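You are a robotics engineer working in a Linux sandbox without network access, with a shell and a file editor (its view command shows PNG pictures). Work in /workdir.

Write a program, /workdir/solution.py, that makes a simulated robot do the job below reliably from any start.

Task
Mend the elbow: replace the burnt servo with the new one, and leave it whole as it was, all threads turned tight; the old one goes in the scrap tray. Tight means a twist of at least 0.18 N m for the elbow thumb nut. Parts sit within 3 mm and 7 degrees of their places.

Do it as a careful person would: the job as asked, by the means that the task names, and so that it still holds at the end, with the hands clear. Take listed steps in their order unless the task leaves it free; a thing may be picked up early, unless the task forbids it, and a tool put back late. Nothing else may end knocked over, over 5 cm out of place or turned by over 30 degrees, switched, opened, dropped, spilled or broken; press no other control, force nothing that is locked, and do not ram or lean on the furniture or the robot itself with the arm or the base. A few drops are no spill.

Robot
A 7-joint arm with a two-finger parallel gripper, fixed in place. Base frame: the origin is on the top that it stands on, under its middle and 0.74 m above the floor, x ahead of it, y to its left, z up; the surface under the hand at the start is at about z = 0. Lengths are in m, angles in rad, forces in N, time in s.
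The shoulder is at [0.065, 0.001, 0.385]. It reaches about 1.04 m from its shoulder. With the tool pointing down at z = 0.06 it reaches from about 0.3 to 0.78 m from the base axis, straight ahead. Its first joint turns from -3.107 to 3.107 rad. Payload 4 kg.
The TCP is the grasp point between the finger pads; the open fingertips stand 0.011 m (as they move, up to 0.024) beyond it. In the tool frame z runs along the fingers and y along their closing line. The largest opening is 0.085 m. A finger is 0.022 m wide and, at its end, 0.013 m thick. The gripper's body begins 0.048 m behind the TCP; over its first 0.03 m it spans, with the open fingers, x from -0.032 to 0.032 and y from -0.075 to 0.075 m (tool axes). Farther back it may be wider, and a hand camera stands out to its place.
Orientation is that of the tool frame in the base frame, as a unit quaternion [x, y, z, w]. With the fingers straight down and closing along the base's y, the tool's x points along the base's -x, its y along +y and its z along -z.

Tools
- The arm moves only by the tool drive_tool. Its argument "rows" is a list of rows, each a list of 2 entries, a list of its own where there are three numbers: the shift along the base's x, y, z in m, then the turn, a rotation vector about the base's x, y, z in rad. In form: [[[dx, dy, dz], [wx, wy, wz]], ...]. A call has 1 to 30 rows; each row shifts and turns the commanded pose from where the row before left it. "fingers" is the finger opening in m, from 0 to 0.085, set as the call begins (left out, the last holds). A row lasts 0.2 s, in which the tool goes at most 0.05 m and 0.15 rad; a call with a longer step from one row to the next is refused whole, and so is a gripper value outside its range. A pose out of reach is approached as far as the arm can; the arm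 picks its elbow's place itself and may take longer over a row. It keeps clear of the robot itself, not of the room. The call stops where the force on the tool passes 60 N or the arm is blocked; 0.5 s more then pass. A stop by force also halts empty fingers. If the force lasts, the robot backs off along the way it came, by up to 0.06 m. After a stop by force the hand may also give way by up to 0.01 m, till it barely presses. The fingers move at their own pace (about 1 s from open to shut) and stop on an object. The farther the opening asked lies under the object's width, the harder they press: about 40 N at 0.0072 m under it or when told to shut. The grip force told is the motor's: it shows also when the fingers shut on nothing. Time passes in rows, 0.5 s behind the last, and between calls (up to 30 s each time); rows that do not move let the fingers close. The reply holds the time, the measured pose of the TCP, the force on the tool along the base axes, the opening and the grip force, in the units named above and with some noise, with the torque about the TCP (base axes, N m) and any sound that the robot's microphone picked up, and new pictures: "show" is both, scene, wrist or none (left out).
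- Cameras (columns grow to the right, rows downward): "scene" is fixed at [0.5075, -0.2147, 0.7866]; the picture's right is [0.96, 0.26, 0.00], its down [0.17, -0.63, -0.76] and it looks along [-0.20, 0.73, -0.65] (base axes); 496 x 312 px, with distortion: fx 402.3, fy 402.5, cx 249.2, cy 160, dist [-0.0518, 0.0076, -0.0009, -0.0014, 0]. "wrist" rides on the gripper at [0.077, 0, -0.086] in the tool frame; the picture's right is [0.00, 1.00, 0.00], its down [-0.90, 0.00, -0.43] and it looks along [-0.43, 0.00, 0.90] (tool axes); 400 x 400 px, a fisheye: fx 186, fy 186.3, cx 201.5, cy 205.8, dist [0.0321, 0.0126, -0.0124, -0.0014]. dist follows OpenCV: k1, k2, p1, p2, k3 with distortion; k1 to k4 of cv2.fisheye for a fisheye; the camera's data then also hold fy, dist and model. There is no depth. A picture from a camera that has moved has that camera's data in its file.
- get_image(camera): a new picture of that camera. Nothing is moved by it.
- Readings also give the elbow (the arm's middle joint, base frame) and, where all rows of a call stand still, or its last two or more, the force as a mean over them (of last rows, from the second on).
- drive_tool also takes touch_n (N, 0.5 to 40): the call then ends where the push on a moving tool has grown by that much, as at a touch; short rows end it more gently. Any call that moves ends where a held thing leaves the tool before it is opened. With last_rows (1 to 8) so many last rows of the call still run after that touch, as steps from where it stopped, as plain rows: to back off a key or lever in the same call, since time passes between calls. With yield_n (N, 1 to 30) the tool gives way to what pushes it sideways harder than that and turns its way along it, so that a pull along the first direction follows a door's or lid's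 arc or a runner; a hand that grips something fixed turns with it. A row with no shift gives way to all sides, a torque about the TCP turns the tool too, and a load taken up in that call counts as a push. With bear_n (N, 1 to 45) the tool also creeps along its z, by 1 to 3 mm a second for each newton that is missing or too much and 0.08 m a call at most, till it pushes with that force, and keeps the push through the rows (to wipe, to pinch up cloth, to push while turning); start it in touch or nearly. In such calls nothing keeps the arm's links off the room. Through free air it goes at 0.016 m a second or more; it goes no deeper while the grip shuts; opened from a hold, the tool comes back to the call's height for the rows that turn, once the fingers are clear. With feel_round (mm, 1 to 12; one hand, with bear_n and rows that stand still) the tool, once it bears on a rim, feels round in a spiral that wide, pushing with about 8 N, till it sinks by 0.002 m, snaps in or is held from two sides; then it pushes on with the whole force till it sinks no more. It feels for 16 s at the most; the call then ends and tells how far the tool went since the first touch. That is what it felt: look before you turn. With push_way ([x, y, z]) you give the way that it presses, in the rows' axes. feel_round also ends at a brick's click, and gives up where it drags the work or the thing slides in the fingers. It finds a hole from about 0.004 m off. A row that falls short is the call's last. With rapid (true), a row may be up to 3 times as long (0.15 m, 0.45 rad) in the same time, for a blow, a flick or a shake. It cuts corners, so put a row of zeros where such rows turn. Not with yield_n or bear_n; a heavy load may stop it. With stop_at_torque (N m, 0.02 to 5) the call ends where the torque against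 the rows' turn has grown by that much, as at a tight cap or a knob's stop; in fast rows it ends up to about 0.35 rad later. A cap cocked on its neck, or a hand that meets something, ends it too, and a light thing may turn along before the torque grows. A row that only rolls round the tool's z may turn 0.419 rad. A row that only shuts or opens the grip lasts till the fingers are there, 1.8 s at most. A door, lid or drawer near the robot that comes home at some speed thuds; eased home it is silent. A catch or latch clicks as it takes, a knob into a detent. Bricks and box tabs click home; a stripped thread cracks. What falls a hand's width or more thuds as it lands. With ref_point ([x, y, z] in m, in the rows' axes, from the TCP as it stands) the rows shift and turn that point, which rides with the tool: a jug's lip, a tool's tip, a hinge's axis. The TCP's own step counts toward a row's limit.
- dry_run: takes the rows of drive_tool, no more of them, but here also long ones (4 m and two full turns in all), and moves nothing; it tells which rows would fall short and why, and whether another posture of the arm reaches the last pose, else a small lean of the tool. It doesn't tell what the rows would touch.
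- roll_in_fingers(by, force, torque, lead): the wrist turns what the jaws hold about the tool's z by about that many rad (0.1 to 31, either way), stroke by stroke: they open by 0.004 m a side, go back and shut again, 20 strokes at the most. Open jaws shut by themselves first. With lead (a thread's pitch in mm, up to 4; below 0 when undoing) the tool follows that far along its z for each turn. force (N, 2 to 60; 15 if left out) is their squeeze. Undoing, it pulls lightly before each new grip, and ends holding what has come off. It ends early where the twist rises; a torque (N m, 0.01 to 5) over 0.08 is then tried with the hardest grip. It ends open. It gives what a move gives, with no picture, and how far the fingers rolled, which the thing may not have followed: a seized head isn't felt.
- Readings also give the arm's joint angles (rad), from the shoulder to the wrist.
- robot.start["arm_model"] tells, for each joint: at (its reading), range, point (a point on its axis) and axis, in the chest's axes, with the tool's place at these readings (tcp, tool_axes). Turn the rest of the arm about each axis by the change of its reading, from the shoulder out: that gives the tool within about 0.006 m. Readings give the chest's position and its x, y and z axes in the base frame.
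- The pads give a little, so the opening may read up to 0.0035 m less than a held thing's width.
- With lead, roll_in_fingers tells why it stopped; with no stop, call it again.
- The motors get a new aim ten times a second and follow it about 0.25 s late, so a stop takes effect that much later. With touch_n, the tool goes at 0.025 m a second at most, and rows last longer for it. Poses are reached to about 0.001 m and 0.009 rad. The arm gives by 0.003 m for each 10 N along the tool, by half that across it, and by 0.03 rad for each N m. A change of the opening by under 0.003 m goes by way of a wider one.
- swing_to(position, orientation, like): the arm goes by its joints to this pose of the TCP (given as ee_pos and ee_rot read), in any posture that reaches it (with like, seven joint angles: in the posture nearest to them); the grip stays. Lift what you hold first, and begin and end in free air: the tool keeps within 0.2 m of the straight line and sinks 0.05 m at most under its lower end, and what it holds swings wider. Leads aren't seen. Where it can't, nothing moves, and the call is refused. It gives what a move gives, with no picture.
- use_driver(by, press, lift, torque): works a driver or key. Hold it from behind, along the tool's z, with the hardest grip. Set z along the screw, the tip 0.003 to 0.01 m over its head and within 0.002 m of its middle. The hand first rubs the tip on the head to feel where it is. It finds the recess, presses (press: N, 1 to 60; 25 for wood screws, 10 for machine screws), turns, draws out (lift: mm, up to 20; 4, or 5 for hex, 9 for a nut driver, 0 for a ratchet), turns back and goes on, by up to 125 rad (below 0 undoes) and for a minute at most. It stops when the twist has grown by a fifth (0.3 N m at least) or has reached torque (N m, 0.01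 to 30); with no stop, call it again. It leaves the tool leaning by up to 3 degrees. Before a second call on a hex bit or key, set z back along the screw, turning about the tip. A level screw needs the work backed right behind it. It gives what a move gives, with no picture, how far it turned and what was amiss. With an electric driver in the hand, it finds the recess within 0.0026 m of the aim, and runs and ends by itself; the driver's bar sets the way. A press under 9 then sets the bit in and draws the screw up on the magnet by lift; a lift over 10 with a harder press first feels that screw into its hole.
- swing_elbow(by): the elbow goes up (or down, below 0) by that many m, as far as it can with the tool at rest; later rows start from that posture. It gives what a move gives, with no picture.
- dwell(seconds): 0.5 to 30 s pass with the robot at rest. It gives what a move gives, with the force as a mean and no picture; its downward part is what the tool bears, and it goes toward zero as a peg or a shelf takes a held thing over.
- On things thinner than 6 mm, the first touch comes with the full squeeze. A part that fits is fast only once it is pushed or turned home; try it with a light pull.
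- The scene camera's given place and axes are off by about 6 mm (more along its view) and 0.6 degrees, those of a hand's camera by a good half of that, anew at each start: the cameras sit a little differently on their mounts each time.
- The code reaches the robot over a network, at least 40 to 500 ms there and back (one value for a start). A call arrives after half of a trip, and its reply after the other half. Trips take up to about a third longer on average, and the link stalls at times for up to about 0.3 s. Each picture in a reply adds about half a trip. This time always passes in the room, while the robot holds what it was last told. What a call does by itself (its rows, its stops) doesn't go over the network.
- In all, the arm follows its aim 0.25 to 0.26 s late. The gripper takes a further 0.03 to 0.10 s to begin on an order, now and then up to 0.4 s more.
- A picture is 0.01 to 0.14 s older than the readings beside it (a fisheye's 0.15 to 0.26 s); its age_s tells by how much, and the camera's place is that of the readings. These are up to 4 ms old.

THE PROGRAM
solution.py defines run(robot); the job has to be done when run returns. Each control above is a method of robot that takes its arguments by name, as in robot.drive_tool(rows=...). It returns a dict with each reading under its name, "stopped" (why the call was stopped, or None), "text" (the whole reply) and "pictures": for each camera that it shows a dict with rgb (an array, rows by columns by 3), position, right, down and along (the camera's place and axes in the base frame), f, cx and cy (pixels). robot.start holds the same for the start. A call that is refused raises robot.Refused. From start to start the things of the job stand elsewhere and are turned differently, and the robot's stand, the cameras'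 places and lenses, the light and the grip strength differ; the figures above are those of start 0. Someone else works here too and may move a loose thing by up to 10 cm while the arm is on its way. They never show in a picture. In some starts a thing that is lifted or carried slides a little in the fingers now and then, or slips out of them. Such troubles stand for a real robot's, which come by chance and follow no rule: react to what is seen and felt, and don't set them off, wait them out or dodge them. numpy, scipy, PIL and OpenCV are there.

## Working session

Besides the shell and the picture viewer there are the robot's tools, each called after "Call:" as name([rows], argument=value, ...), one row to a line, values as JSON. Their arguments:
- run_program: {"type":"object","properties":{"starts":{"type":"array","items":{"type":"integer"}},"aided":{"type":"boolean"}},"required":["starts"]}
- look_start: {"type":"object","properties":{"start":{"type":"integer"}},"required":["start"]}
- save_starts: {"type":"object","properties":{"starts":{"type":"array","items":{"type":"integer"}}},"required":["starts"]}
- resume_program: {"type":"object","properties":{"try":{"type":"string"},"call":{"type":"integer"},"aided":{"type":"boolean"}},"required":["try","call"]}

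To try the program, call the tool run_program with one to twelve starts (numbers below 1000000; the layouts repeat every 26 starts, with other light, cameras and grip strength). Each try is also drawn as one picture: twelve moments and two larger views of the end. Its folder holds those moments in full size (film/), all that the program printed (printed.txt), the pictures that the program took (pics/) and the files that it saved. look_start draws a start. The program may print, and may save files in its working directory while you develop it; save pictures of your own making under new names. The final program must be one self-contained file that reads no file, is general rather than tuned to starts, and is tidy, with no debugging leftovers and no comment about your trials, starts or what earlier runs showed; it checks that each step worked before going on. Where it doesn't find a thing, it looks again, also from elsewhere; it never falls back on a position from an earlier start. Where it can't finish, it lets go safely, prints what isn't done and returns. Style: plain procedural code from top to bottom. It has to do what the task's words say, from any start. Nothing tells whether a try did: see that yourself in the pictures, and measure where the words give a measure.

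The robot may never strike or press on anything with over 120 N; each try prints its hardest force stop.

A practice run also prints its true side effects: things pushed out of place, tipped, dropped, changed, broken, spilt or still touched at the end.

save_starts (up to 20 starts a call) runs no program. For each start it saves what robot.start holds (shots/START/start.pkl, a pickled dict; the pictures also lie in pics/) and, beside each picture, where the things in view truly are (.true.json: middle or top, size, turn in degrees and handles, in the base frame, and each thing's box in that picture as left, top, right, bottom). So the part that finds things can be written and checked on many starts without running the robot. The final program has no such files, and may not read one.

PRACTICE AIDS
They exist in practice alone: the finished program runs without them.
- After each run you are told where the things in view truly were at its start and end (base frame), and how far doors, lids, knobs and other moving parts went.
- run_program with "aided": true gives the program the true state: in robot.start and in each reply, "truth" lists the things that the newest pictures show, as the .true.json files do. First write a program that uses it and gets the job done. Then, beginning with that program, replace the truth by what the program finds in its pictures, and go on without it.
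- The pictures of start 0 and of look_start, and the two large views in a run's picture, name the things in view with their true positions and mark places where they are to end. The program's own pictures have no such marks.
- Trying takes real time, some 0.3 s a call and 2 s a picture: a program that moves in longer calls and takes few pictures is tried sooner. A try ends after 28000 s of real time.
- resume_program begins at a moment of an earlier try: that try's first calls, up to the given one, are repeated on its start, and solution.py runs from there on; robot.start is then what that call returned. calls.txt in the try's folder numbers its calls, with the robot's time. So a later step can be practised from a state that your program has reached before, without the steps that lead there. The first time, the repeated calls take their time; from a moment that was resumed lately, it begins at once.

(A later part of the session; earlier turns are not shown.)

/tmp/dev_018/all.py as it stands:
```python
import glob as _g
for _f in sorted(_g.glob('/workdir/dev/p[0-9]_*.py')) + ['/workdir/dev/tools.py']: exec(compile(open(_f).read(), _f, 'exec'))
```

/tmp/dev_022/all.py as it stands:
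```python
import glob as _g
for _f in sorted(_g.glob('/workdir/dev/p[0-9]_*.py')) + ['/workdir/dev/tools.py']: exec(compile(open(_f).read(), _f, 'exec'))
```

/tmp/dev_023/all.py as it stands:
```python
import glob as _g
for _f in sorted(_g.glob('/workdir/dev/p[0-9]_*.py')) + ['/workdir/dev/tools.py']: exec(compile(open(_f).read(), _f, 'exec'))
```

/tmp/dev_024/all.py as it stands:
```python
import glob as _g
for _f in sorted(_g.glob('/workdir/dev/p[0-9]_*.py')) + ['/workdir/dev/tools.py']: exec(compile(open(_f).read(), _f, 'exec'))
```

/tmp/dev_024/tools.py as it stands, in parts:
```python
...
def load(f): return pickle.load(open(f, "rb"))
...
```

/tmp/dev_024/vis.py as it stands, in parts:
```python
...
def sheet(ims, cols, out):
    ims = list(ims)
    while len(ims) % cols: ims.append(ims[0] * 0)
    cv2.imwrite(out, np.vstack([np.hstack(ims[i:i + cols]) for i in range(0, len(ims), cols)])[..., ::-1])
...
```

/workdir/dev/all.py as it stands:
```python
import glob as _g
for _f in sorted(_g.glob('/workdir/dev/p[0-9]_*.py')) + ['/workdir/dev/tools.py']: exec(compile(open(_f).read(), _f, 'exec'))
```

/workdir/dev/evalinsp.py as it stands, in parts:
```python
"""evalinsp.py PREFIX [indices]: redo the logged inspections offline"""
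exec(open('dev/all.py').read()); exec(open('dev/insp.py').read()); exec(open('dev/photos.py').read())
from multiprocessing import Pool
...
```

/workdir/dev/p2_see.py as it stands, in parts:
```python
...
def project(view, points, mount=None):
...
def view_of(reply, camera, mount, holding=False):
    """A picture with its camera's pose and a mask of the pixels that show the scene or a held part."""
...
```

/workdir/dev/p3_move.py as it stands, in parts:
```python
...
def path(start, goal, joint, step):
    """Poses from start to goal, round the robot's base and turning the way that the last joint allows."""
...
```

```bash
cd /workdir; awk '/#171 /,0' runs/026_start129/log.txt | cut -c1-260 | sed 's/shares.*//' | grep -v "^ *#.* drive .*F \[-\?0\.[0-9], -\?0\.[0-9], -\?[01]\.[0-9]\] w[0-9.]* q7 [-0-9.]* el [0-9.]* *$" | head -120
```

```text
    #171 t728 drive 19  (-94.0 17.9 110.1 y148.6 t0.2) F [0.6, -0.2, -0.1] w0.2 q7 -0.52 el 0.71 STOP stopped in row 13: the held thing left the tool; the commanded pose is 
  < insert False (-94.9 19.3 69.1 y59.0 t0.2)
  > put_down new servo
    > note_loss new servo
      #173 t730 drive 1 {'fingers': 0.07} (-93.5 17.5 161.1 y148.8 t0.4) F [0.3, 0.5, 0.3] w70.1 q7 -0.57 el 0.75  mean force: [-0.11, -0.13, 0.0]
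      > find new servo
        < glimpse new servo (-145.0 107.8 16.7 y-15.4 t0.0)
        > look_round 
          #184 t754 swing 0 {'by': 0.3} (-140.4 68.2 126.4 y95.1 t0.2) F [0.3, -0.9, -0.1] w70.1 q7 -1.42 el 0.73  out of reach, approached as far as the arm can: row 1
        < pose_from new servo (-137.5 106.5 40.5 y-13.8 t16.5) tilt 164 TRUE (-142.8 107.3 19.0 y-45.4 t0.0) tilt 164 [[1.51, 0.0, 0.0, 0.0, 163.57]] guess [[0.866, -0.5, 0.0, 0.1151], [0.5, 0.866, 0.0, 0.3428], [0.0, 0.0, 1.0, 0.0167]]
      < find new servo None (-137.5 106.5 40.5 y-13.8 t16.5) TRUE (-142.8 107.3 19.0 y-45.4 t0.0) tilt 164 
  > grasp new servo
    #187 t770 drive 1 {'fingers': np.float64(0.043)} (-140.5 68.2 126.3 y95.1 t0.2) F [0.0, 0.0, 0.2] w43.3 q7 -1.42 el 0.73  mean force: [0.09, -0.06, 0.01]
    #189 t777 swing 0 {'by': 0.3} (-147.1 108.5 126.5 y166.0 t22.7) F [-0.1, -0.5, -0.4] w43.3 q7 0.74 el 0.69  out of reach, approached as far as the arm can: row 1
    #191 t780 drive 1 {'show': 'wrist'} (-148.6 108.3 102.9 y165.9 t23.2) F [-1.4, -0.3, 0.2] w43.3 q7 0.81 el 0.65  
    < confirm new servo True (-138.1 106.0 40.9 y-12.6 t17.3) TRUE (-142.8 107.3 19.0 y-45.4 t0.0) tilt 164 
    < confirm new servo True (-137.5 106.1 40.5 y-14.0 t17.6) TRUE (-142.8 107.3 19.0 y-45.4 t0.0) tilt 164 
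    < confirm new servo True (-137.4 106.0 40.6 y-13.7 t18.6) TRUE (-142.8 107.3 19.0 y-45.4 t0.0) tilt 164 
    #194 t786 drive 1 {'fingers': 0} (-150.3 106.8 44.5 y167.4 t22.5) F [-0.2, 0.9, 0.5] w24.2 q7 0.91 el 0.55  mean force: [-0.23, 0.06, 0.31]
    > put_down new servo
      < free_spot new servo (-300.0 180.0 23.1 y124.5 t87.4)
      #199 t794 swing 0 {'by': 0.3} (-168.6 115.8 143.2 y-177.9 t24.2) F [0.1, 0.3, -1.0] w24.2 q7 -0.35 el 0.70  out of reach, approached as far as the arm can: row 1
      #201 t797 swing 0 {'by': 0.3} (-186.9 125.8 142.3 y-162.0 t27.5) F [-0.4, 0.2, -0.1] w24.2 q7 -0.90 el 0.70  out of reach, approached as far as the arm can: row 1
      #203 t800 swing 0 {'by': 0.3} (-205.5 135.7 142.8 y-144.4 t30.5) F [-0.1, -0.4, 0.1] w24.2 q7 -0.91 el 0.70  out of reach, approached as far as the arm can: row 1
      #204 t801 drive 4  (-225.2 145.4 142.7 y-122.9 t34.4) F [-0.1, 1.2, -0.5] w24.2 q7 -0.73 el 0.69  
      #211 t813 drive 19 {'touch_n': 2.5} (-299.6 181.6 40.3 y-57.6 t51.3) F [-0.6, 0.4, 0.9] w24.2 q7 0.14 el 0.53 STOP stopped in row 13: the force on the tool changed by as much as was ask 
      #212 t814 drive 1 {'fingers': np.float64(0.0423)} (-299.6 181.6 40.3 y-57.6 t51.2) F [-0.4, -0.5, -0.4] w42.4 q7 0.14 el 0.53  mean force: [-0.08, 0.05, 0.19]
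      > find new servo
        #217 t822 swing 0 {'by': 0.3} (-314.6 214.0 220.3 y-76.3 t30.9) F [0.3, -0.2, -1.0] w42.4 q7 -0.29 el 0.70  out of reach, approached as far as the arm can: row 1
        #218 t823 drive 4  (-311.3 213.1 219.4 y-88.4 t20.6) F [1.2, -0.6, 1.4] w42.4 q7 -0.45 el 0.73  
        #219 t824 swing 0 {'by': 0.3} (-311.2 213.5 220.0 y-88.5 t20.4) F [-0.5, -0.4, 0.6] w42.4 q7 -0.45 el 0.72  out of reach, approached as far as the arm can: row 1
        #221 t826 swing 0 {'by': 0.3} (-308.4 211.8 220.2 y-100.3 t10.2) F [-0.3, 0.0, -0.2] w42.4 q7 -0.52 el 0.75  out of reach, approached as far as the arm can: row 1
        #223 t828 swing 0 {'by': 0.3} (-305.1 213.6 220.1 y-111.9 t0.3) F [0.2, -0.3, 0.7] w42.4 q7 -0.47 el 0.76  out of reach, approached as far as the arm can: row 1
        < glimpse new servo (-287.8 165.0 22.4 y111.5 t90.0)
        > look_round 
          #231 t844 swing 0 {'by': 0.3} (-251.6 232.2 205.4 y-118.3 t0.3) F [-1.1, 0.0, -0.1] w42.4 q7 -0.32 el 0.76  out of reach, approached as far as the arm can: row 1
          #234 t851 swing 0 {'by': 0.3} (-311.5 194.6 205.0 y1.9 t0.2) F [0.2, -0.2, 0.0] w42.4 q7 1.43 el 0.76  out of reach, approached as far as the arm can: row 1
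          #237 t854 drive 1 {'show': 'wrist'} (-309.7 195.3 132.9 y1.9 t0.4) F [0.6, 1.3, -0.2] w42.4 q7 1.22 el 0.73  
        < pose_from new servo (-298.9 178.6 22.6 y123.3 t89.9) tilt 90 TRUE (-286.1 159.8 23.1 y-45.4 t0.0) tilt 90 [[1.94, 0.0, 0.0, 0.0, 89.91]] guess [[-0.0, -0.3927, -0.9197, -0.0259], [0.0, -0.9197, 0.3927, 0.2814], [-1.0, 0.0, 0.0, 0.0223]]
      < find new servo None (-298.9 178.6 22.6 y123.3 t89.9) TRUE (-286.1 159.8 23.1 y-45.4 t0.0) tilt 90 
  < grasp False grip [10.2 -2.1  8.5] [-37.6   2. ] (-319.9 192.8 124.5 y-178.2 t40.7)  
  > grasp new servo
    #238 dry would fall short: row 15 (row 15: the arm would meet the robot's body; short by 0.044 m and 0.0 rad; no clear posture reaches the last pose from here; it does with the tool turned by [-0.14, -0.157, 0
    #240 t868 drive 1 {'fingers': np.float64(0.042)} (-309.7 195.3 132.9 y1.9 t0.4) F [-0.2, 0.0, 0.1] w42.4 q7 1.22 el 0.73  mean force: [0.13, -0.19, 0.15]
    #241 t871 drive 11  (-285.1 159.3 132.7 y-57.0 t23.4) F [1.9, 0.0, -0.1] w42.4 q7 0.98 el 0.70  
    #242 t876 swing 0 {'by': 0.3} (-298.0 146.1 129.9 y-55.8 t22.5) F [-0.7, 0.4, 0.9] w42.4 q7 2.58 el 0.72  out of reach, approached as far as the arm can: row 1
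    < confirm new servo True (-298.5 178.6 22.7 y123.5 t89.8) TRUE (-286.1 159.8 23.1 y-45.4 t0.0) tilt 90 
    #245 t880 drive 2  (-273.8 172.8 157.3 y-57.7 t24.1) F [1.2, 0.3, -0.5] w42.4 q7 2.71 el 0.74  
  < grasp False grip [16.3 -0.  21.9] [-52.7   0. ] (-285.8 193.3 143.9 y122.3 t89.2)  
  > grasp new servo
    #246 dry would fall short: row 11 (row 11: the arm would meet the robot's body; short by 0.044 m and 0.0 rad; no clear posture reaches the last pose from here; it does with the tool turned by [-0.14, -0.157, 0
    #247 dry would fall short: row 11 (row 11: the arm would meet the robot's body; short by 0.037 m and 0.0 rad; no clear posture reaches the last pose from here; it does with the tool turned by [-0.14, -0.157, 0
    #248 dry would fall short: row 11 (row 11: the arm would meet the robot's body; short by 0.031 m and 0.0 rad; no clear posture reaches the last pose from here; it does with the tool turned by [-0.14, -0.157, 0
    #250 t882 drive 1 {'fingers': np.float64(0.042)} (-274.3 172.8 156.6 y-57.4 t24.0) F [0.2, -0.8, 0.2] w42.4 q7 2.71 el 0.74  mean force: [-0.12, 0.0, 0.05]
    #251 t883 drive 1  (-284.8 159.9 157.5 y-56.6 t23.1) F [0.1, 1.1, -1.0] w42.4 q7 2.56 el 0.75  
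    #253 t886 drive 1 {'show': 'wrist'} (-286.2 158.9 110.3 y-56.7 t23.0) F [1.1, 0.7, 0.1] w42.4 q7 2.62 el 0.66  
    < confirm new servo True (-297.6 178.7 22.2 y123.4 t89.1) TRUE (-286.1 159.8 23.1 y-45.4 t0.0) tilt 90 
    < confirm new servo True (-298.2 179.0 22.8 y123.1 t89.8) TRUE (-286.1 159.8 23.1 y-45.4 t0.0) tilt 90 
    < confirm new servo True (-298.1 179.2 23.1 y123.1 t89.4) TRUE (-286.1 159.8 23.1 y-45.4 t0.0) tilt 90 
    #256 t892 drive 1 {'fingers': 0} (-285.8 158.4 48.7 y-56.5 t22.1) F [-0.2, -0.3, 1.0] w24.5 q7 2.48 el 0.53  mean force: [0.12, -0.2, 0.72]
    > put_down new servo
      #257 dry would fall short: row 1, 2, 3, 4, 5, 6, 7 (row 1: joint 4 at its end (1 is at the shoulder); short by 0.002 m and 0.052 rad; another posture of the arm reaches the last pose)
      < free_spot new servo (-405.0 280.0 6.0 y76.9 t17.1)
      #262 t899 swing 0 {'by': 0.3} (-307.0 184.3 72.6 y-64.0 t11.7) F [-0.7, 0.5, -0.4] w24.5 q7 2.90 el 0.67  out of reach, approached as far as the arm can: row 1
      #264 t901 swing 0 {'by': 0.3} (-329.0 210.6 71.0 y-73.5 t12.3) F [0.4, 0.2, -0.4] w24.5 q7 2.99 el 0.62  out of reach, approached as far as the arm can: row 1
      #266 t904 swing 0 {'by': 0.3} (-351.0 237.2 72.8 y-83.8 t22.0) F [0.1, -0.9, 0.1] w24.5 q7 3.05 el 0.61  out of reach, approached as far as the arm can: row 1
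      #268 t907 swing 0 {'by': 0.3} (-373.1 261.9 72.8 y-92.8 t34.5) F [0.5, 0.9, -1.1] w24.5 q7 3.06 el 0.57  out of reach, approached as far as the arm can: row 1
      #269 t909 drive 3  (-380.9 256.6 78.6 y-97.5 t42.9) F [0.5, -0.2, 0.8] w24.5 q7 2.90 el 0.53 STOP stopped in row 3: the arm was blocked (forearm on something outside);  the forearm leant on something, up to 124 N | hardest press of base, trunk or arm so 
      < free_spot new servo (-285.0 200.0 6.0 y-54.0 t17.1)
      #271 t912 drive 7 {'touch_n': 15} (-381.1 256.8 96.8 y-97.5 t43.0) F [0.2, 0.5, -1.2] w24.5 q7 2.75 el 0.52  hardest press of base, trunk or arm so far: 107 N
      #272 t913 drive 2  (-381.0 257.5 155.3 y-97.4 t42.9) F [-0.2, 0.9, 0.2] w24.5 q7 2.66 el 0.54  hardest press of base, trunk or arm so far: 107 N
      #273 t914 drive 3  (-371.2 249.8 155.7 y-109.0 t35.6) F [-0.3, -0.3, -0.9] w24.5 q7 2.48 el 0.57  hardest press of base, trunk or arm so far: 107 N
      #274 t916 swing 0 {'by': 0.3} (-371.3 249.8 154.6 y-109.0 t35.6) F [0.1, 0.3, 0.5] w24.5 q7 2.91 el 0.65  out of reach, approached as far as the arm can: row 1 | hardest press of base, trunk or arm so far: 107 N
      #275 t917 drive 3  (-359.0 243.4 155.1 y-122.6 t29.2) F [0.1, -0.1, -0.9] w24.5 q7 2.67 el 0.66  hardest press of base, trunk or arm so far: 107 N
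      #276 t919 drive 4  (-346.9 235.5 155.1 y-136.7 t23.9) F [0.1, -0.3, -1.3] w24.5 q7 2.48 el 0.68  hardest press of base, trunk or arm so far: 107 N
      #277 t920 swing 0 {'by': 0.3} (-347.1 235.4 155.1 y-136.6 t23.9) F [0.4, 0.2, 0.2] w24.5 q7 2.55 el 0.69  out of reach, approached as far as the arm can: row 1 | hardest press of base, trunk or arm so far: 107 N
      #278 t921 drive 3  (-339.3 227.7 156.0 y-150.4 t20.8) F [0.7, -1.1, -0.3] w24.5 q7 2.35 el 0.70  hardest press of base, trunk or arm so far: 107 N
      #279 t922 swing 0 {'by': 0.3} (-339.5 228.2 155.7 y-150.3 t20.9) F [1.0, 0.7, -0.2] w24.5 q7 2.42 el 0.70  out of reach, approached as far as the arm can: row 1 | hardest press of base, trunk or arm so far: 107 N
      #280 t923 drive 4  (-327.3 221.9 155.3 y-165.0 t21.1) F [-0.1, -0.5, 0.1] w24.5 q7 2.29 el 0.71  hardest press of base, trunk or arm so far: 107 N
      #281 t924 swing 0 {'by': 0.3} (-327.3 222.0 155.6 y-165.0 t21.0) F [-0.7, 0.3, -0.2] w24.5 q7 2.29 el 0.71  out of reach, approached as far as the arm can: row 1 | hardest press of base, trunk or arm so far: 107 N
      #282 t926 drive 4  (-317.0 213.3 155.7 y-179.2 t24.6) F [-0.8, -0.4, -0.8] w24.5 q7 2.19 el 0.70  hardest press of base, trunk or arm so far: 107 N
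      #283 t926 swing 0 {'by': 0.3} (-316.8 213.4 155.6 y-179.2 t24.6) F [0.5, -0.2, -0.5] w24.5 q7 2.19 el 0.70  out of reach, approached as far as the arm can: row 1 | hardest press of base, trunk or arm so far: 107 N
      #284 t928 drive 4  (-306.4 207.9 154.4 y165.9 t29.9) F [-0.5, 0.1, -0.3] w24.5 q7 2.08 el 0.68  hardest press of base, trunk or arm so far: 107 N
      #285 t929 swing 0 {'by': 0.3} (-306.1 208.3 154.5 y165.9 t29.8) F [-0.2, 0.3, -1.5] w24.5 q7 2.08 el 0.68  out of reach, approached as far as the arm can: row 1 | hardest press of base, trunk or arm so far: 107 N
      #286 t930 drive 4  (-296.7 200.2 155.6 y151.8 t37.0) F [0.4, -0.1, -0.7] w24.5 q7 1.97 el 0.64  hardest press of base, trunk or arm so far: 107 N
      #287 t931 swing 0 {'by': 0.3} (-296.7 200.0 155.7 y151.9 t36.8) F [0.3, -0.5, 0.1] w24.5 q7 1.97 el 0.65  out of reach, approached as far as the arm can: row 1 | hardest press of base, trunk or arm so far: 107 N
      #288 t932 drive 3  (-284.5 193.3 153.8 y138.8 t43.9) F [0.2, 0.2, -0.7] w24.5 q7 1.78 el 0.59  hardest press of base, trunk or arm so far: 107 N
      #289 t933 swing 0 {'by': 0.3} (-284.6 193.2 153.8 y138.9 t43.9) F [0.0, -0.2, -1.2] w24.5 q7 1.83 el 0.60  out of reach, approached as far as the arm can: row 1 | hardest press of base, trunk or arm so far: 107 N
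      #290 t934 drive 3  (-273.8 185.1 155.2 y127.6 t51.7) F [0.4, -0.4, -0.5] w24.5 q7 1.64 el 0.53  hardest press of base, trunk or arm so far: 107 N
      #291 t936 swing 0 {'by': 0.3} (-274.1 185.0 155.3 y127.7 t51.7) F [0.3, -0.1, -0.3] w24.5 q7 1.69 el 0.54  out of reach, approached as far as the arm can: row 1 | hardest press of base, trunk or arm so far: 107 N
      #292 t936 drive 2  (-274.6 185.7 100.2 y127.1 t51.6) F [-0.1, 0.0, -0.9] w24.5 q7 1.59 el 0.48  hardest press of base, trunk or arm so far: 107 N
      #293 t939 drive 2 {'touch_n': 4} (-275.3 186.0 60.9 y127.1 t51.6) F [0.0, -0.2, -0.9] w24.5 q7 1.60 el 0.44  hardest press of base, trunk or arm so far: 107 N
      #294 t942 drive 19 {'touch_n': 2.5} (-275.0 185.9 36.2 y127.1 t51.6) F [-0.9, 0.3, 1.4] w24.5 q7 1.61 el 0.42 STOP stopped in row 16: the force on the tool changed by as much as was ask hardest press of base, trunk or arm so far: 107 N
      #295 t944 drive 1 {'fingers': np.float64(0.0416)} (-274.9 185.9 36.2 y127.1 t51.6) F [0.3, 0.4, -0.5] w41.3 q7 1.61 el 0.42  mean force: [0.15, -0.1, -0.05] | hardest press of base, trunk or arm so far: 107 N
      #296 t945 drive 5  (-251.4 153.8 67.2 y127.1 t51.6) F [-0.4, -0.2, -0.6] w41.3 q7 1.62 el 0.44  hardest press of base, trunk or arm so far: 107 N
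      > find new servo
        #297 t947 drive 4  (-250.0 154.6 221.9 y127.1 t51.2) F [-0.4, 0.5, 0.9] w41.3 q7 1.36 el 0.54  hardest press of base, trunk or arm so far: 107 N
        #298 t948 drive 3  (-253.6 157.9 219.7 y114.6 t47.6) F [0.4, 0.5, 0.2] w41.3 q7 0.99 el 0.56  hardest press of base, trunk or arm so far: 107 N
        #299 t950 swing 0 {'by': 0.3} (-253.2 157.8 219.8 y114.6 t47.7) F [0.8, -0.7, 0.4] w41.3 q7 1.37 el 0.62  out of reach, approached as far as the arm can: row 1 | hardest press of base, trunk or arm so far: 107 N
        #300 t951 drive 3  (-254.8 161.6 220.7 y99.0 t43.7) F [-0.6, 0.3, 0.2] w41.3 q7 1.03 el 0.65  hardest press of base, trunk or arm so far: 107 N
        #301 t952 swing 0 {'by': 0.3} (-254.9 161.6 220.7 y99.3 t43.8) F [-0.2, 0.1, 0.1] w41.3 q7 1.03 el 0.65  out of reach, approached as far as the arm can: row 1 | hardest press of base, trunk or arm so far: 107 N
        #302 t958 drive 30  (-257.9 164.1 220.7 y-123.1 t41.6) F [0.1, -0.1, 0.1] w41.3 q7 -2.81 el 0.67  hardest press of base, trunk or arm so far: 107 N
        #303 t959 drive 22  (-257.2 163.0 219.8 y-140.3 t41.6) F [-0.8, -0.9, 0.0] w41.3 q7 -3.04 el 0.66  out of reach, approached as far as the arm can: row 3 (row 3: joint 5, 7 at its end (1 is at the shoulder); short by 0.001 m and 0.122 rad) | hardest pre
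        #304 t960 drive 3  (-257.1 163.1 222.7 y-140.2 t41.6) F [-0.1, -1.0, 0.3] w41.3 q7 -3.04 el 0.66  out of reach, approached as far as the arm can: row 1 (row 1: joint 5, 7 at its end (1 is at the shoulder); short by 0.04 m and 0.0 rad) | hardest press o
        #305 t961 drive 3  (-256.6 161.8 227.0 y-140.2 t41.5) F [0.3, -0.3, 0.0] w41.3 q7 -3.05 el 0.67  out of reach, approached as far as the arm can: row 1 (row 1: joint 5, 7 at its end (1 is at the shoulder); short by 0.038 m and 0.0 rad) | hardest press o
        #306 t962 drive 3  (-256.0 160.6 231.2 y-139.3 t42.2) F [-1.5, -0.6, -0.3] w41.3 q7 -3.04 el 0.66  out of reach, approached as far as the arm can: row 1 (row 1: joint 5, 7 at its end (1 is at the shoulder); short by 0.036 m and 0.0 rad) | hardest press
        #307 t963 drive 3  (-255.8 160.1 235.3 y-139.2 t42.1) F [0.5, 1.1, 0.0] w41.3 q7 -3.04 el 0.66  out of reach, approached as far as the arm can: row 1 (row 1: joint 5, 7 at its end (1 is at the shoulder); short by 0.035 m and 0.0 rad) | hardest press of
        #308 t964 drive 3  (-255.0 159.4 239.2 y-138.9 t42.3) F [0.7, -0.2, 0.3] w41.3 q7 -3.04 el 0.67  out of reach, approached as far as the arm can: row 1 (row 1: joint 5, 7 at its end (1 is at the shoulder); short by 0.035 m and 0.0 rad) | hardest press o
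        #309 t964 drive 3  (-254.7 157.8 243.2 y-138.3 t42.8) F [-0.9, -0.4, -0.3] w41.3 q7 -3.04 el 0.66  out of reach, approached as far as the arm can: row 1 (row 1: joint 5, 7 at its end (1 is at the shoulder); short by 0.034 m and 0.0 rad) | hardest press
        #310 t965 drive 3  (-254.4 157.3 246.6 y-138.0 t42.9) F [-0.3, -0.5, 0.0] w41.3 q7 -3.04 el 0.66  out of reach, approached as far as the arm can: row 1 (row 1: joint 5, 7 at its end (1 is at the shoulder); short by 0.033 m and 0.0 rad) | hardest press 
        #311 t966 drive 3  (-254.0 156.5 250.5 y-137.8 t42.9) F [0.5, 0.3, 0.5] w41.3 q7 -3.04 el 0.67  out of reach, approached as far as the arm can: row 1 (row 1: joint 5, 7 at its end (1 is at the shoulder); short by 0.031 m and 0.0 rad) | hardest press of
        #312 t967 drive 3  (-252.8 156.0 253.2 y-137.5 t42.9) F [0.0, 0.1, 0.2] w41.3 q7 -3.04 el 0.67  out of reach, approached as far as the arm can: row 1 (row 1: joint 5, 7 at its end (1 is at the shoulder); short by 0.03 m and 0.0 rad) | hardest press of 
        #313 t968 drive 3  (-253.0 154.5 256.2 y-137.0 t42.9) F [0.1, -0.2, -0.8] w41.3 q7 -3.06 el 0.67  out of reach, approached as far as the arm can: row 1 (row 1: joint 5, 7 at its end (1 is at the shoulder); short by 0.028 m and 0.0 rad) | hardest press 
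        #314 t968 drive 3  (-252.3 153.9 260.0 y-137.0 t42.9) F [0.6, 0.6, 0.6] w41.3 q7 -3.06 el 0.67  out of reach, approached as far as the arm can: row 1 (row 1: joint 5, 7 at its end (1 is at the shoulder); short by 0.029 m and 0.0 rad) | hardest press of
        #315 t969 drive 3  (-252.4 154.0 262.7 y-136.4 t43.4) F [-0.1, -0.1, -0.1] w41.3 q7 -3.06 el 0.67  out of reach, approached as far as the arm can: row 1 (row 1: joint 5, 7 at its end (1 is at the shoulder); short by 0.028 m and 0.0 rad) | hardest press
        < RuntimeError the new servo is nowhere to be seen
      < RuntimeError the new servo is nowhere to be seen
    < RuntimeError the new servo is nowhere to be seen
  < RuntimeError the new servo is nowhere to be seen
> stand_back 
```

View /workdir/runs/026_start129/film.png

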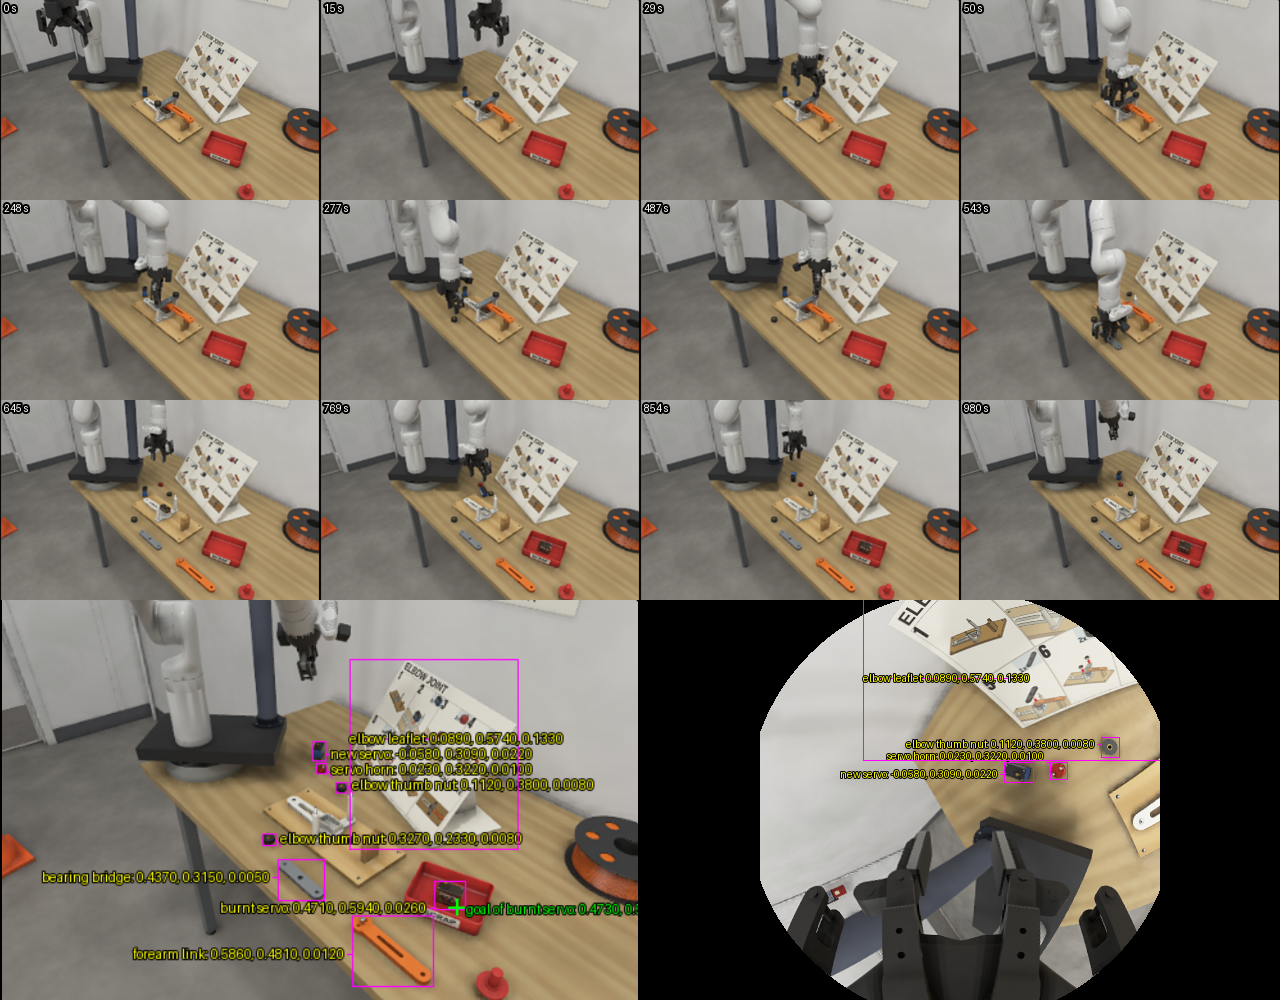

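```bash
cd /workdir; cat dev/tools.py | head -80; python3 - <<'EOF'
import pickle
s = pickle.load(open('/workdir/shots/0/start.pkl','rb')) if __import__('os').path.exists('/workdir/shots/0/start.pkl') else None
print(s.keys()); import pprint; pprint.pprint(s['arm_model'], width=200)
EOF
ls shots | head -40; grep -n "^ *26[6-9]\|^ *270" runs/026_start129/calls.txt | cut -c1-300
```

```text
import pickle, glob, json, os, sys, time
np.set_printoptions(suppress=True, linewidth=200)
def load(f): return pickle.load(open(f, "rb"))
def sheet(ims, cols, out="pics/t.png"):
    ims = list(ims)
    while len(ims) % cols: ims.append(ims[0] * 0)
    cv2.imwrite(out, np.vstack([np.hstack(ims[i:i + cols]) for i in range(0, len(ims), cols)])[..., ::-1].astype(np.uint8))
def overlay(view, things, centre, half=45, size=400, others=(), mount=None, draw=True):
    k = size / (2 * half)
    c = project(view, np.array(centre, float), mount)
    M = np.array([[k, 0, -(c[0] - half) * k], [0, k, -(c[1] - half) * k]])
    im = cv2.warpAffine(view.lens["rgb"], M, (size, size), flags=cv2.INTER_CUBIC)
    for shape, pose in things if draw else []:
        P = apply(pose, edges_of(shape)[0])
        P = P[~hidden(P, camera_pose(view, mount)[:3, 3], [*things, *others])]
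        for u in project(view, P, mount):
            u = (u - c + half) * k
            cv2.circle(im, (int(u[0] * 16), int(u[1] * 16)), 14, (0, 255, 0), -1, cv2.LINE_AA, 4)
    return im
def ortho(view, T, z, xr, yr, res, grid=0.005):
    X, Y = np.meshgrid(np.arange(xr[0], xr[1], res), np.arange(yr[1], yr[0], -res))
    uv = project(view, apply(T, np.stack([X, Y, X * 0 + z], -1))).astype(np.float32)
    im = cv2.remap(view.lens["rgb"], uv[..., 0], uv[..., 1], cv2.INTER_CUBIC)
    if grid:
        for x in np.arange(np.ceil(xr[0] / grid) * grid, xr[1], grid):
            for y in np.arange(np.ceil(yr[0] / grid) * grid, yr[1], grid):
                big = abs(x / grid / 4 - round(x / grid / 4)) < 1e-6 and abs(y / grid / 4 - round(y / grid / 4)) < 1e-6
                cv2.circle(im, (int(round((x - xr[0]) / res)), int(round((yr[1] - y) / res))), 2 if big else 1, (0, 0, 255) if big else (0, 200, 0), -1)
    return im

def tpose(t, name=None):
    """truth -> pose of my part frame"""
    n = t["name"]; yaw = np.radians(t["yaw"])
    if "top" in t: return frame(*t["top"][:2], 0, yaw)
    T = frame(*t["centre"], yaw)
    off = {"horn": (0, 0, -.01), "servo": (0, 0, -.022), "forearm": (-.015, 0, -.012), "bridge": (0, 0, -.005), "nut": (0, 0, -.0075), "leaflet": (0,0,0), "flange": (0,0,0)}
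    for k, o in off.items():
        if k in n: return T @ frame(*o)
    return T
SH = {"horn": HORN, "servo": SERVO, "forearm": FOREARM, "bridge": BRIDGE, "nut": NUT, "scrap": TRAY}
def shape_of(n):
    for k, v in SH.items():
        if k in n: return v
def classes(v):
    C={'wood':(90,70,30),'white':(255,255,255),'grey':(120,160,120),'dark':(120,0,160),'orange':(255,150,0),'red':(255,0,0)}
    im=np.zeros(v.rgb.shape)
    for k,c in C.items():
        a=v.colours[k][...,None]*(0.5 if k=='grey' else 1); im=im*(1-a)+a*np.array(c)
    return (im*v.clear[...,None]).astype(np.uint8)
ELB = JIG + shifted(SERVO,-.011,0,.022)+shifted(HORN,0,0,.059)+shifted(FOREARM,.05,0,.071)+shifted(BRIDGE,0,0,.084)+shifted(NUT,0,.05,.094)+shifted(NUT,0,-.05,.094)
def err(T, G, sym=2*PI):
    d=(inverse(G)@T); return np.round(np.r_[d[:3,3]*1000, np.degrees((yaw_of(d)+sym/2)%sym-sym/2)],1)
def tru(r,name):
    return [t for t in r if name in t['name']]
def job_at(run, c):
    job = SimpleNamespace(**load(f"runs/{run}/survey.pkl")); r = load(f"runs/{run}/c{c:03d}.pkl"); st = r["_state"]
    job.mount, job.jig, job.tray, job.grip, job.width, job.held = st["mount"], st["jig"], st["tray"], st["grip"], st["width"], None
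    job.parts, job.blocked = new_parts(), []
    for p in job.parts:
        p.pose = st["poses"][p.name]
        if p.name == st["held"]: job.held = p
    job.reply, job.aim = r, tool_pose(r)
    return job, r, view_of(r, "wrist", job.mount, holding=job.held is not None)
dict_keys(['stopped', 'text', 't', 'ee_pos', 'ee_rot', 'contact_force', 'wrist_torque', 'gripper_width', 'grip_force', 'joint angles', 'elbow', 'chest position', 'chest axes', 'pictures', 'arm_model'])
{'at': [1.67709, 0.41399, -0.1967, 1.40604, 0.08116, 1.32942, 1.26467],
 'axis': [[0.0, 0.0, 1.0], [-0.9944, -0.1061, 0.0], [0.0427, -0.4, -0.9155], [-0.9562, -0.2819, 0.0786], [0.2926, -0.9259, 0.2389], [-0.9535, -0.3014, -0.0001], [0.0, -0.0002, 1.0]],
 'point': [[0.06, 0.0, -0.1283], [0.0653, 0.0006, 0.0], [0.0627, 0.0854, 0.1926], [0.0476, 0.1677, 0.3858], [-0.0195, 0.3589, 0.3365], [-0.0506, 0.4569, 0.3112], [-0.0508, 0.4569, 0.1437]],
 'range': [[-3.05433, 3.05433], [-2.19911, 2.19911], [-3.05433, 3.05433], [0.03491, 2.53073], [-3.05433, 3.05433], [-2.04204, 2.04204], [-3.05433, 3.05433]],
 'slides': [False, False, False, False, False, False, False],
 'tcp': [-0.0508, 0.457, 0.0017],
 'tool_axes': [[-1.0, 0.0, 0.0], [0.0, 1.0, 0.0002], [0.0, 0.0002, -1.0]]}
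0
1
10
11
12
13
14
15
16
17
18
19
2
20
21
22
23
24
25
26
27
28
29
3
30
31
32
33
34
35
36
37
38
39
4
5
6
7
8
9
266:266 904.1 s swing_elbow
267:267 905.5 s drive_tool
268:268 907.0 s swing_elbow
269:269 909.0 s drive_tool
270:270 910.0 s dry_run
```

```bash
cd /workdir; cat > /tmp/v1.py <<'EOF'
exec(open('dev/all.py').read())
ims = []
for s in range(0, 26, 2)[:12]:
    st = load(f"shots/{s}/start.pkl"); v = view_of(st, "scene", np.zeros(6)); im = v.lens["rgb"].copy()
    for (x, y), col in (((0, 0), (255, 0, 0)), ((0.06, 0), (0, 255, 0)), ((-0.1, 0.1), (255, 0, 255)), ((-0.1, -0.1), (0, 255, 255))):
        for z in np.arange(0, 0.8, 0.05):
            u = project(v, np.array([x, y, z])); cv2.circle(im, (int(u[0]), int(u[1])), 2, col, -1)
    cv2.putText(im, str(s), (5, 20), 0, 0.7, (255, 255, 0), 2)
    ims.append(im)
sheet(ims, 3)
EOF
python3 /tmp/v1.py
```

```text
(no output)
```

View /workdir/pics/t.png

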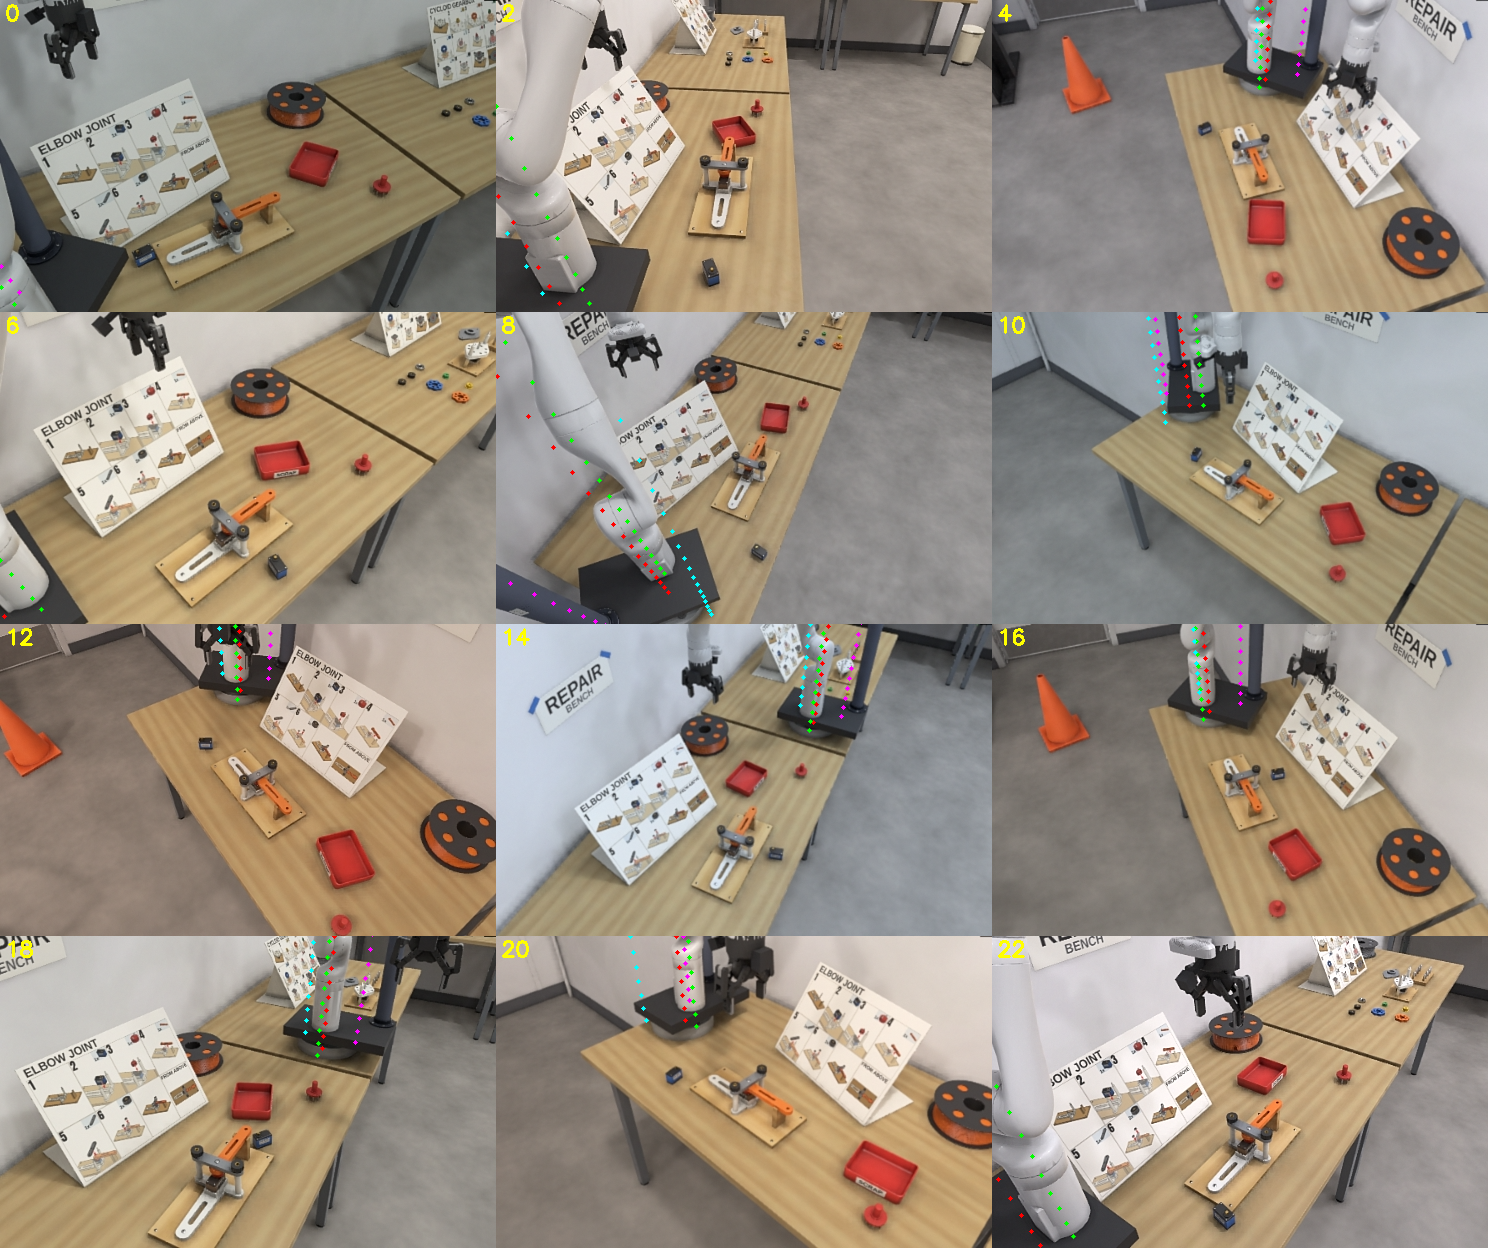

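```bash
cd /workdir; f=runs/026_start107/log.txt; awk '/#125 /,/#136 /' $f | cut -c1-200 | sed 's/shares.*//'; echo ...; awk '/#151 /,/#168 /' $f | cut -c1-230 | sed 's/shares.*//'; echo ...; awk '/#192 /,/#224 /' $f | cut -c1-200 | sed 's/shares.*//' | grep -v swing; echo ...; awk '/#242 /,/#252 /' $f | cut -c1-200 | sed 's/shares.*//'
```

```text
    #125 t701 drive 7  (-11.6 2.3 141.5 y89.9 t0.1) F [0.3, 0.1, -0.1] w62.1 q7 -0.99 el 0.71  
    #126 t703 drive 1 {'touch_n': 4} (-11.1 0.7 125.0 y90.0 t0.2) F [0.8, -0.1, 0.4] w62.1 q7 -0.97 el 0.70  
    #127 t704 drive 1 {'show': 'wrist'} (-10.8 0.4 125.0 y90.0 t0.2) F [-0.6, 0.3, 0.0] w62.1 q7 -0.97 el 0.70  
    < confirm burnt servo True (-10.9 0.0 21.7 y-0.3 t0.2) TRUE (-10.6 0.4 21.9 y-0.2 t0.0) tilt 0 
    #128 t708 drive 16 {'touch_n': 4} (-10.1 -0.6 62.8 y90.0 t0.2) F [0.2, 0.8, -0.5] w62.1 q7 -0.94 el 0.66  
    #129 t710 drive 1 {'show': 'wrist'} (-10.2 -0.5 62.9 y90.0 t0.2) F [-0.2, 0.0, 0.0] w62.1 q7 -0.94 el 0.66  
    < confirm burnt servo True (-10.9 0.1 21.5 y0.1 t0.4) TRUE (-10.6 0.4 21.9 y-0.2 t0.0) tilt 0 
    < confirm burnt servo True (-10.9 -0.0 21.5 y-0.1 t0.6) TRUE (-10.6 0.4 21.9 y-0.2 t0.0) tilt 0 
    #130 t712 drive 1 {'fingers': 0} (-10.2 -0.5 63.0 y90.0 t0.2) F [0.4, -0.4, -0.6] w45.2 q7 -0.94 el 0.66  mean force: [-0.04, -0.05, 0.19]
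    #131 t713 drive 1 {'show': 'wrist'} (-10.2 -0.5 63.0 y90.0 t0.2) F [0.0, -0.1, 0.5] w45.2 q7 -0.94 el 0.66  
  < grasp True grip [-0.3 -0.  41.5] [-0.8  0.1] (-10.3 -0.0 21.5 y0.2 t0.6)  
  > lay_in_tray burnt servo
    #132 t716 drive 7 {'touch_n': 15} (-10.5 -0.1 80.4 y90.0 t0.2) F [-0.3, 0.6, -0.6] w45.2 q7 -0.95 el 0.67  
    #133 t717 drive 2  (-8.7 -0.5 138.6 y90.0 t0.2) F [-0.3, 0.4, -1.0] w45.2 q7 -0.98 el 0.70  
    #134 t720 drive 7  (239.6 8.4 137.3 y107.4 t0.8) F [-0.4, 0.5, 1.3] w0.0 q7 -0.97 el 0.55 STOP stopped in row 7: the held thing left the tool; the commanded pose is  
    > note_loss burnt servo
      #135 t721 drive 1  (240.4 7.5 159.1 y107.4 t1.0) F [-0.3, 0.2, -0.2] w0.0 q7 -0.97 el 0.56  
      #136 t723 drive 1 {'fingers': 0.07} (240.1 7.4 158.8 y107.3 t1.1) F [-0.7, 0.7, -0.3] w71.0 q7 -0.97 el 0.55  mean force: [0.15, 0.12, -0.06]
...
          #151 t755 drive 1 {'show': 'wrist'} (-0.2 54.4 132.3 y51.0 t0.1) F [-0.3, -0.3, -0.9] w71.0 q7 -1.61 el 0.70  
        < pose_from burnt servo (1.2 75.2 26.3 y-14.7 t72.8) tilt 107 TRUE (19.4 88.0 18.9 y-45.2 t0.0) tilt 100 [[1.35, 0.0, 0.0, 0.0, 107.15]] guess [[-0.0, -0.5, -0.866, 0.4281], [0.0, -0.866, 0.5, 0.2709], [-1.0, 0.0, 0.0, 0.0
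      < find burnt servo None (1.2 75.2 26.3 y-14.7 t72.8) TRUE (19.4 88.0 18.9 y-45.2 t0.0) tilt 100 
  > grasp burnt servo
    #153 t772 drive 1 {'fingers': np.float64(0.0678)} (-0.2 54.4 132.2 y51.0 t0.1) F [0.5, 0.0, 0.7] w67.7 q7 -1.61 el 0.70  mean force: [-0.16, -0.01, 0.11]
    #154 t774 drive 1  (-0.1 54.5 135.5 y51.0 t0.1) F [-0.1, 0.0, -0.4] w67.7 q7 -1.61 el 0.70  
    #155 t779 drive 25  (17.6 86.1 133.3 y-141.3 t11.3) F [0.0, 1.2, 0.9] w67.7 q7 0.39 el 0.68  
    #156 t782 drive 2 {'touch_n': 4} (18.2 85.6 104.0 y-141.4 t11.4) F [-0.2, 0.9, 0.6] w67.7 q7 0.36 el 0.66  
    #157 t783 drive 1 {'show': 'wrist'} (18.4 85.6 104.1 y-141.5 t11.3) F [0.6, 0.1, -0.2] w67.7 q7 0.36 el 0.66  
    < confirm burnt servo True (0.7 76.3 25.3 y-17.1 t74.6) TRUE (19.4 88.0 18.9 y-45.2 t0.0) tilt 100 
    #158 t787 drive 16 {'touch_n': 4} (16.9 87.8 41.1 y-142.3 t10.0) F [0.1, -0.7, 0.9] w67.7 q7 0.35 el 0.62  
    #159 t788 drive 1 {'show': 'wrist'} (17.0 87.9 41.0 y-142.3 t10.0) F [0.3, 0.1, 0.2] w67.7 q7 0.35 el 0.62  
    < confirm burnt servo True (1.4 74.7 23.7 y-3.7 t78.7) TRUE (19.4 88.0 18.9 y-45.2 t0.0) tilt 100 
    < confirm burnt servo True (1.3 75.1 23.1 y-0.1 t80.3) TRUE (19.4 88.0 18.9 y-45.2 t0.0) tilt 100 
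    #160 t791 drive 1 {'fingers': 0} (20.6 86.2 51.2 y-142.3 t9.7) F [1.0, -1.5, 21.6] w32.5 q7 0.38 el 0.62  mean force: [0.04, -0.5, 12.23]
    #161 t794 drive 1 {'fingers': np.float64(0.0649)} (23.0 85.2 55.9 y-142.3 t9.3) F [-0.6, 0.2, 0.0] w65.4 q7 0.38 el 0.62  mean force: [0.03, 0.31, 1.0]
    #162 t796 drive 5  (24.3 91.2 93.2 y-142.4 t9.6) F [-1.0, 0.1, -0.5] w65.4 q7 0.39 el 0.65  
  < grasp False grip [-16.9   1.   21. ] [57.3  1.9] (8.6 78.6 75.2 y0.4 t80.8)  
  > grasp burnt servo
    #164 t798 drive 1 {'fingers': np.float64(0.0664)} (24.1 91.3 92.7 y-142.3 t9.6) F [-0.7, 0.6, -0.7] w66.4 q7 0.39 el 0.65  mean force: [0.21, 0.22, -0.07]
    #165 t799 drive 1  (23.9 91.4 106.0 y-142.3 t9.6) F [1.1, 0.4, 0.5] w66.4 q7 0.40 el 0.66  
    #166 t800 drive 2  (24.0 88.2 104.6 y-142.0 t22.8) F [-0.3, 0.4, -0.6] w66.4 q7 0.33 el 0.62  
    #167 t802 drive 1 {'show': 'wrist'} (24.1 88.2 104.6 y-141.9 t22.9) F [0.3, -0.1, 0.9] w66.4 q7 0.33 el 0.62  
    < confirm burnt servo False (4.9 73.7 33.2 y0.1 t80.8) TRUE (7.4 100.0 17.9 y-45.2 t0.0) tilt 98 
    #168 t803 drive 2  (23.6 88.7 162.1 y-141.9 t22.8) F [0.8, -0.1, 0.6] w66.4 q7 0.36 el 0.66  
...
...
```

```bash
cd /workdir; for s in 130 133 140 144 105 123; do python3 dev/odd.py 026_start$s 150 | sed 's/shares.*//'; done | head -90
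```

```text
===== 026_start130
> scrap burnt servo
    #142 < confirm burnt servo False (339.9 105.6 10.3 y-145.1 t10.0) TRUE (334.5 102.7 3.8 y-145.3 t0.1) tilt 0 
> put_on new servo
    #157 < insert False (-197.2 44.2 0.3 y-175.6 t0.1)
    #157 > put_down new servo
    #198 < insert True (-10.6 1.4 21.0 y-0.1 t0.2)
> put_on horn
    #227 < insert True (1.0 2.1 60.2 y0.1 t0.1)
> put_on front nut
    #280 < confirm front nut False (-74.7 -122.0 0.0 y84.7 t0.0) TRUE (-83.6 -171.3 0.4 y-97.3 t0.1) tilt 0 
    #280 < search front nut True (-83.3 -172.0 -0.0 y82.5 t0.1) TRUE (-83.6 -171.3 0.4 y-97.3 t0.1) tilt 0 
    #281 < grasp False grip [-0.   0.  26.5] [-0. -0.] (-75.7 -120.9 120.2 y84.8 t0.5)  
    #312 < insert True (-0.5 -49.3 100.4 y89.9 t0.1)
> check_tray burnt servo
    #345 > find_tray
===== 026_start133
> check_tray burnt servo
    #280 > find_tray
===== 026_start140
> scrap burnt servo
    #140 < confirm burnt servo False (353.6 99.7 8.2 y139.9 t12.0) TRUE (346.4 103.3 3.6 y137.7 t0.1) tilt 0 
    #140 < search burnt servo False (353.6 99.7 8.2 y139.9 t12.0) TRUE (346.4 103.3 3.6 y137.7 t0.1) tilt 0 
> put_on forearm
    #200 < watch False grip [-0.2 -0.4 29.3] [2.9 0. ] (48.7 1.8 89.3 y0.1 t3.2) TRUE (49.5 1.8 88.0 y-0.3 t0.1) tilt 3 
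    #200 < insert False (48.7 1.8 89.3 y0.1 t3.2)
    #200 > put_down forearm
> check_tray burnt servo
    #305 > find_tray
===== 026_start144
> put_on horn
    #189 < insert True (-0.5 0.4 58.7 y0.0 t0.6)
> check_tray burnt servo
    #290 > find_tray
===== 026_start105
> put_on new servo
    #155 < watch False grip [-2.3 -0.1 42.8] [-1.3  0.3] (-12.1 -3.9 47.8 y-0.2 t1.2) TRUE (-12.2 -2.2 49.1 y-0.3 t0.1) tilt 0 
    #155 < insert False (-12.1 -3.9 47.8 y-0.2 t1.2)
    #155 > put_down new servo
> put_on horn
    #214 < insert True (0.6 -1.0 59.6 y-0.1 t0.2)
> put_on forearm
     #230 t842 drive 2  (196.7 -121.7 128.7 y-179.5 t0.1) F [-0.1, -0.3, -0.4] w14.2 q7 0.45 el 0.52  heard: thud
     #231 t843 drive 5  (187.4 -112.4 127.0 y-179.5 t0.1) F [0.2, 0.1, 0.3] w0.1 q7 0.43 el 0.54 STOP stopped in row 2: the held thing left the tool; the c
    #231 < insert False (186.2 -113.1 100.5 y0.7 t0.0)
    #231 > put_down forearm
    #231 > note_loss forearm
    #233 > find forearm
    #246 < find forearm None (193.8 -97.7 -0.5 y4.5 t0.1) TRUE (194.4 -96.5 -0.2 y4.7 t0.1) tilt 0 
     #257 t898 drive 2  (194.2 -97.2 122.1 y-175.2 t0.3) F [-0.3, 0.4, 0.4] w0.5 q7 0.53 el 0.53  heard: thud
     #258 t899 drive 4  (193.1 -95.9 122.5 y-175.2 t0.5) F [-0.2, 0.2, -0.7] w0.0 q7 0.53 el 0.53 STOP stopped in row 1: the held thing left the tool; the 
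    #258 < insert False (192.9 -96.5 97.2 y4.9 t0.5)
    #258 > put_down forearm
    #258 > note_loss forearm
    #260 > find forearm
    #272 < find forearm None (193.5 -115.5 20.1 y-130.3 t37.9) TRUE (197.3 -97.3 9.8 y-45.3 t0.1) tilt 140 
    #290 > put_down forearm
     #293 t963 drive 4  (183.9 -119.9 200.7 y-130.5 t45.7) F [-0.8, 0.0, -0.1] w0.0 q7 1.61 el 0.49  heard: thud
     #294 t964 drive 4  (184.6 -119.7 201.3 y-130.4 t45.8) F [0.1, 0.3, -0.1] w0.0 q7 1.62 el 0.49 STOP stopped in row 1: the held thing left the tool; the
    #294 > note_loss forearm
    #295 > find forearm
    #313 < find forearm None (200.1 -145.4 -0.5 y42.0 t0.1) TRUE (200.8 -144.8 -0.3 y41.7 t0.1) tilt 0 
    #313 < grasp False grip [ 3.1  4.9 12.7] [-33.7 -35.5] (213.5 -91.1 101.7 y-117.7 t58.7)  
> put_on bridge
    #365 < insert True (0.3 1.2 84.1 y0.0 t0.1)
> put_on front nut
    #378 < insert False (-75.2 -121.5 0.1 y79.9 t0.1)
    #378 > put_down front nut
> put_on back nut
    #437 < insert True (0.9 50.0 101.0 y165.3 t0.2)
> check_tray burnt servo
    #444 > find_tray
===== 026_start123
> take_off forearm
    #97 < watch False grip [ 0.3  1.3 27.6] [ 2.7 -0.3] (178.5 169.3 21.8 y45.1 t2.8) TRUE (177.4 170.6 20.9 y44.6 t0.0) tilt 3 
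> check_tray burnt servo
    #281 > find_tray
```

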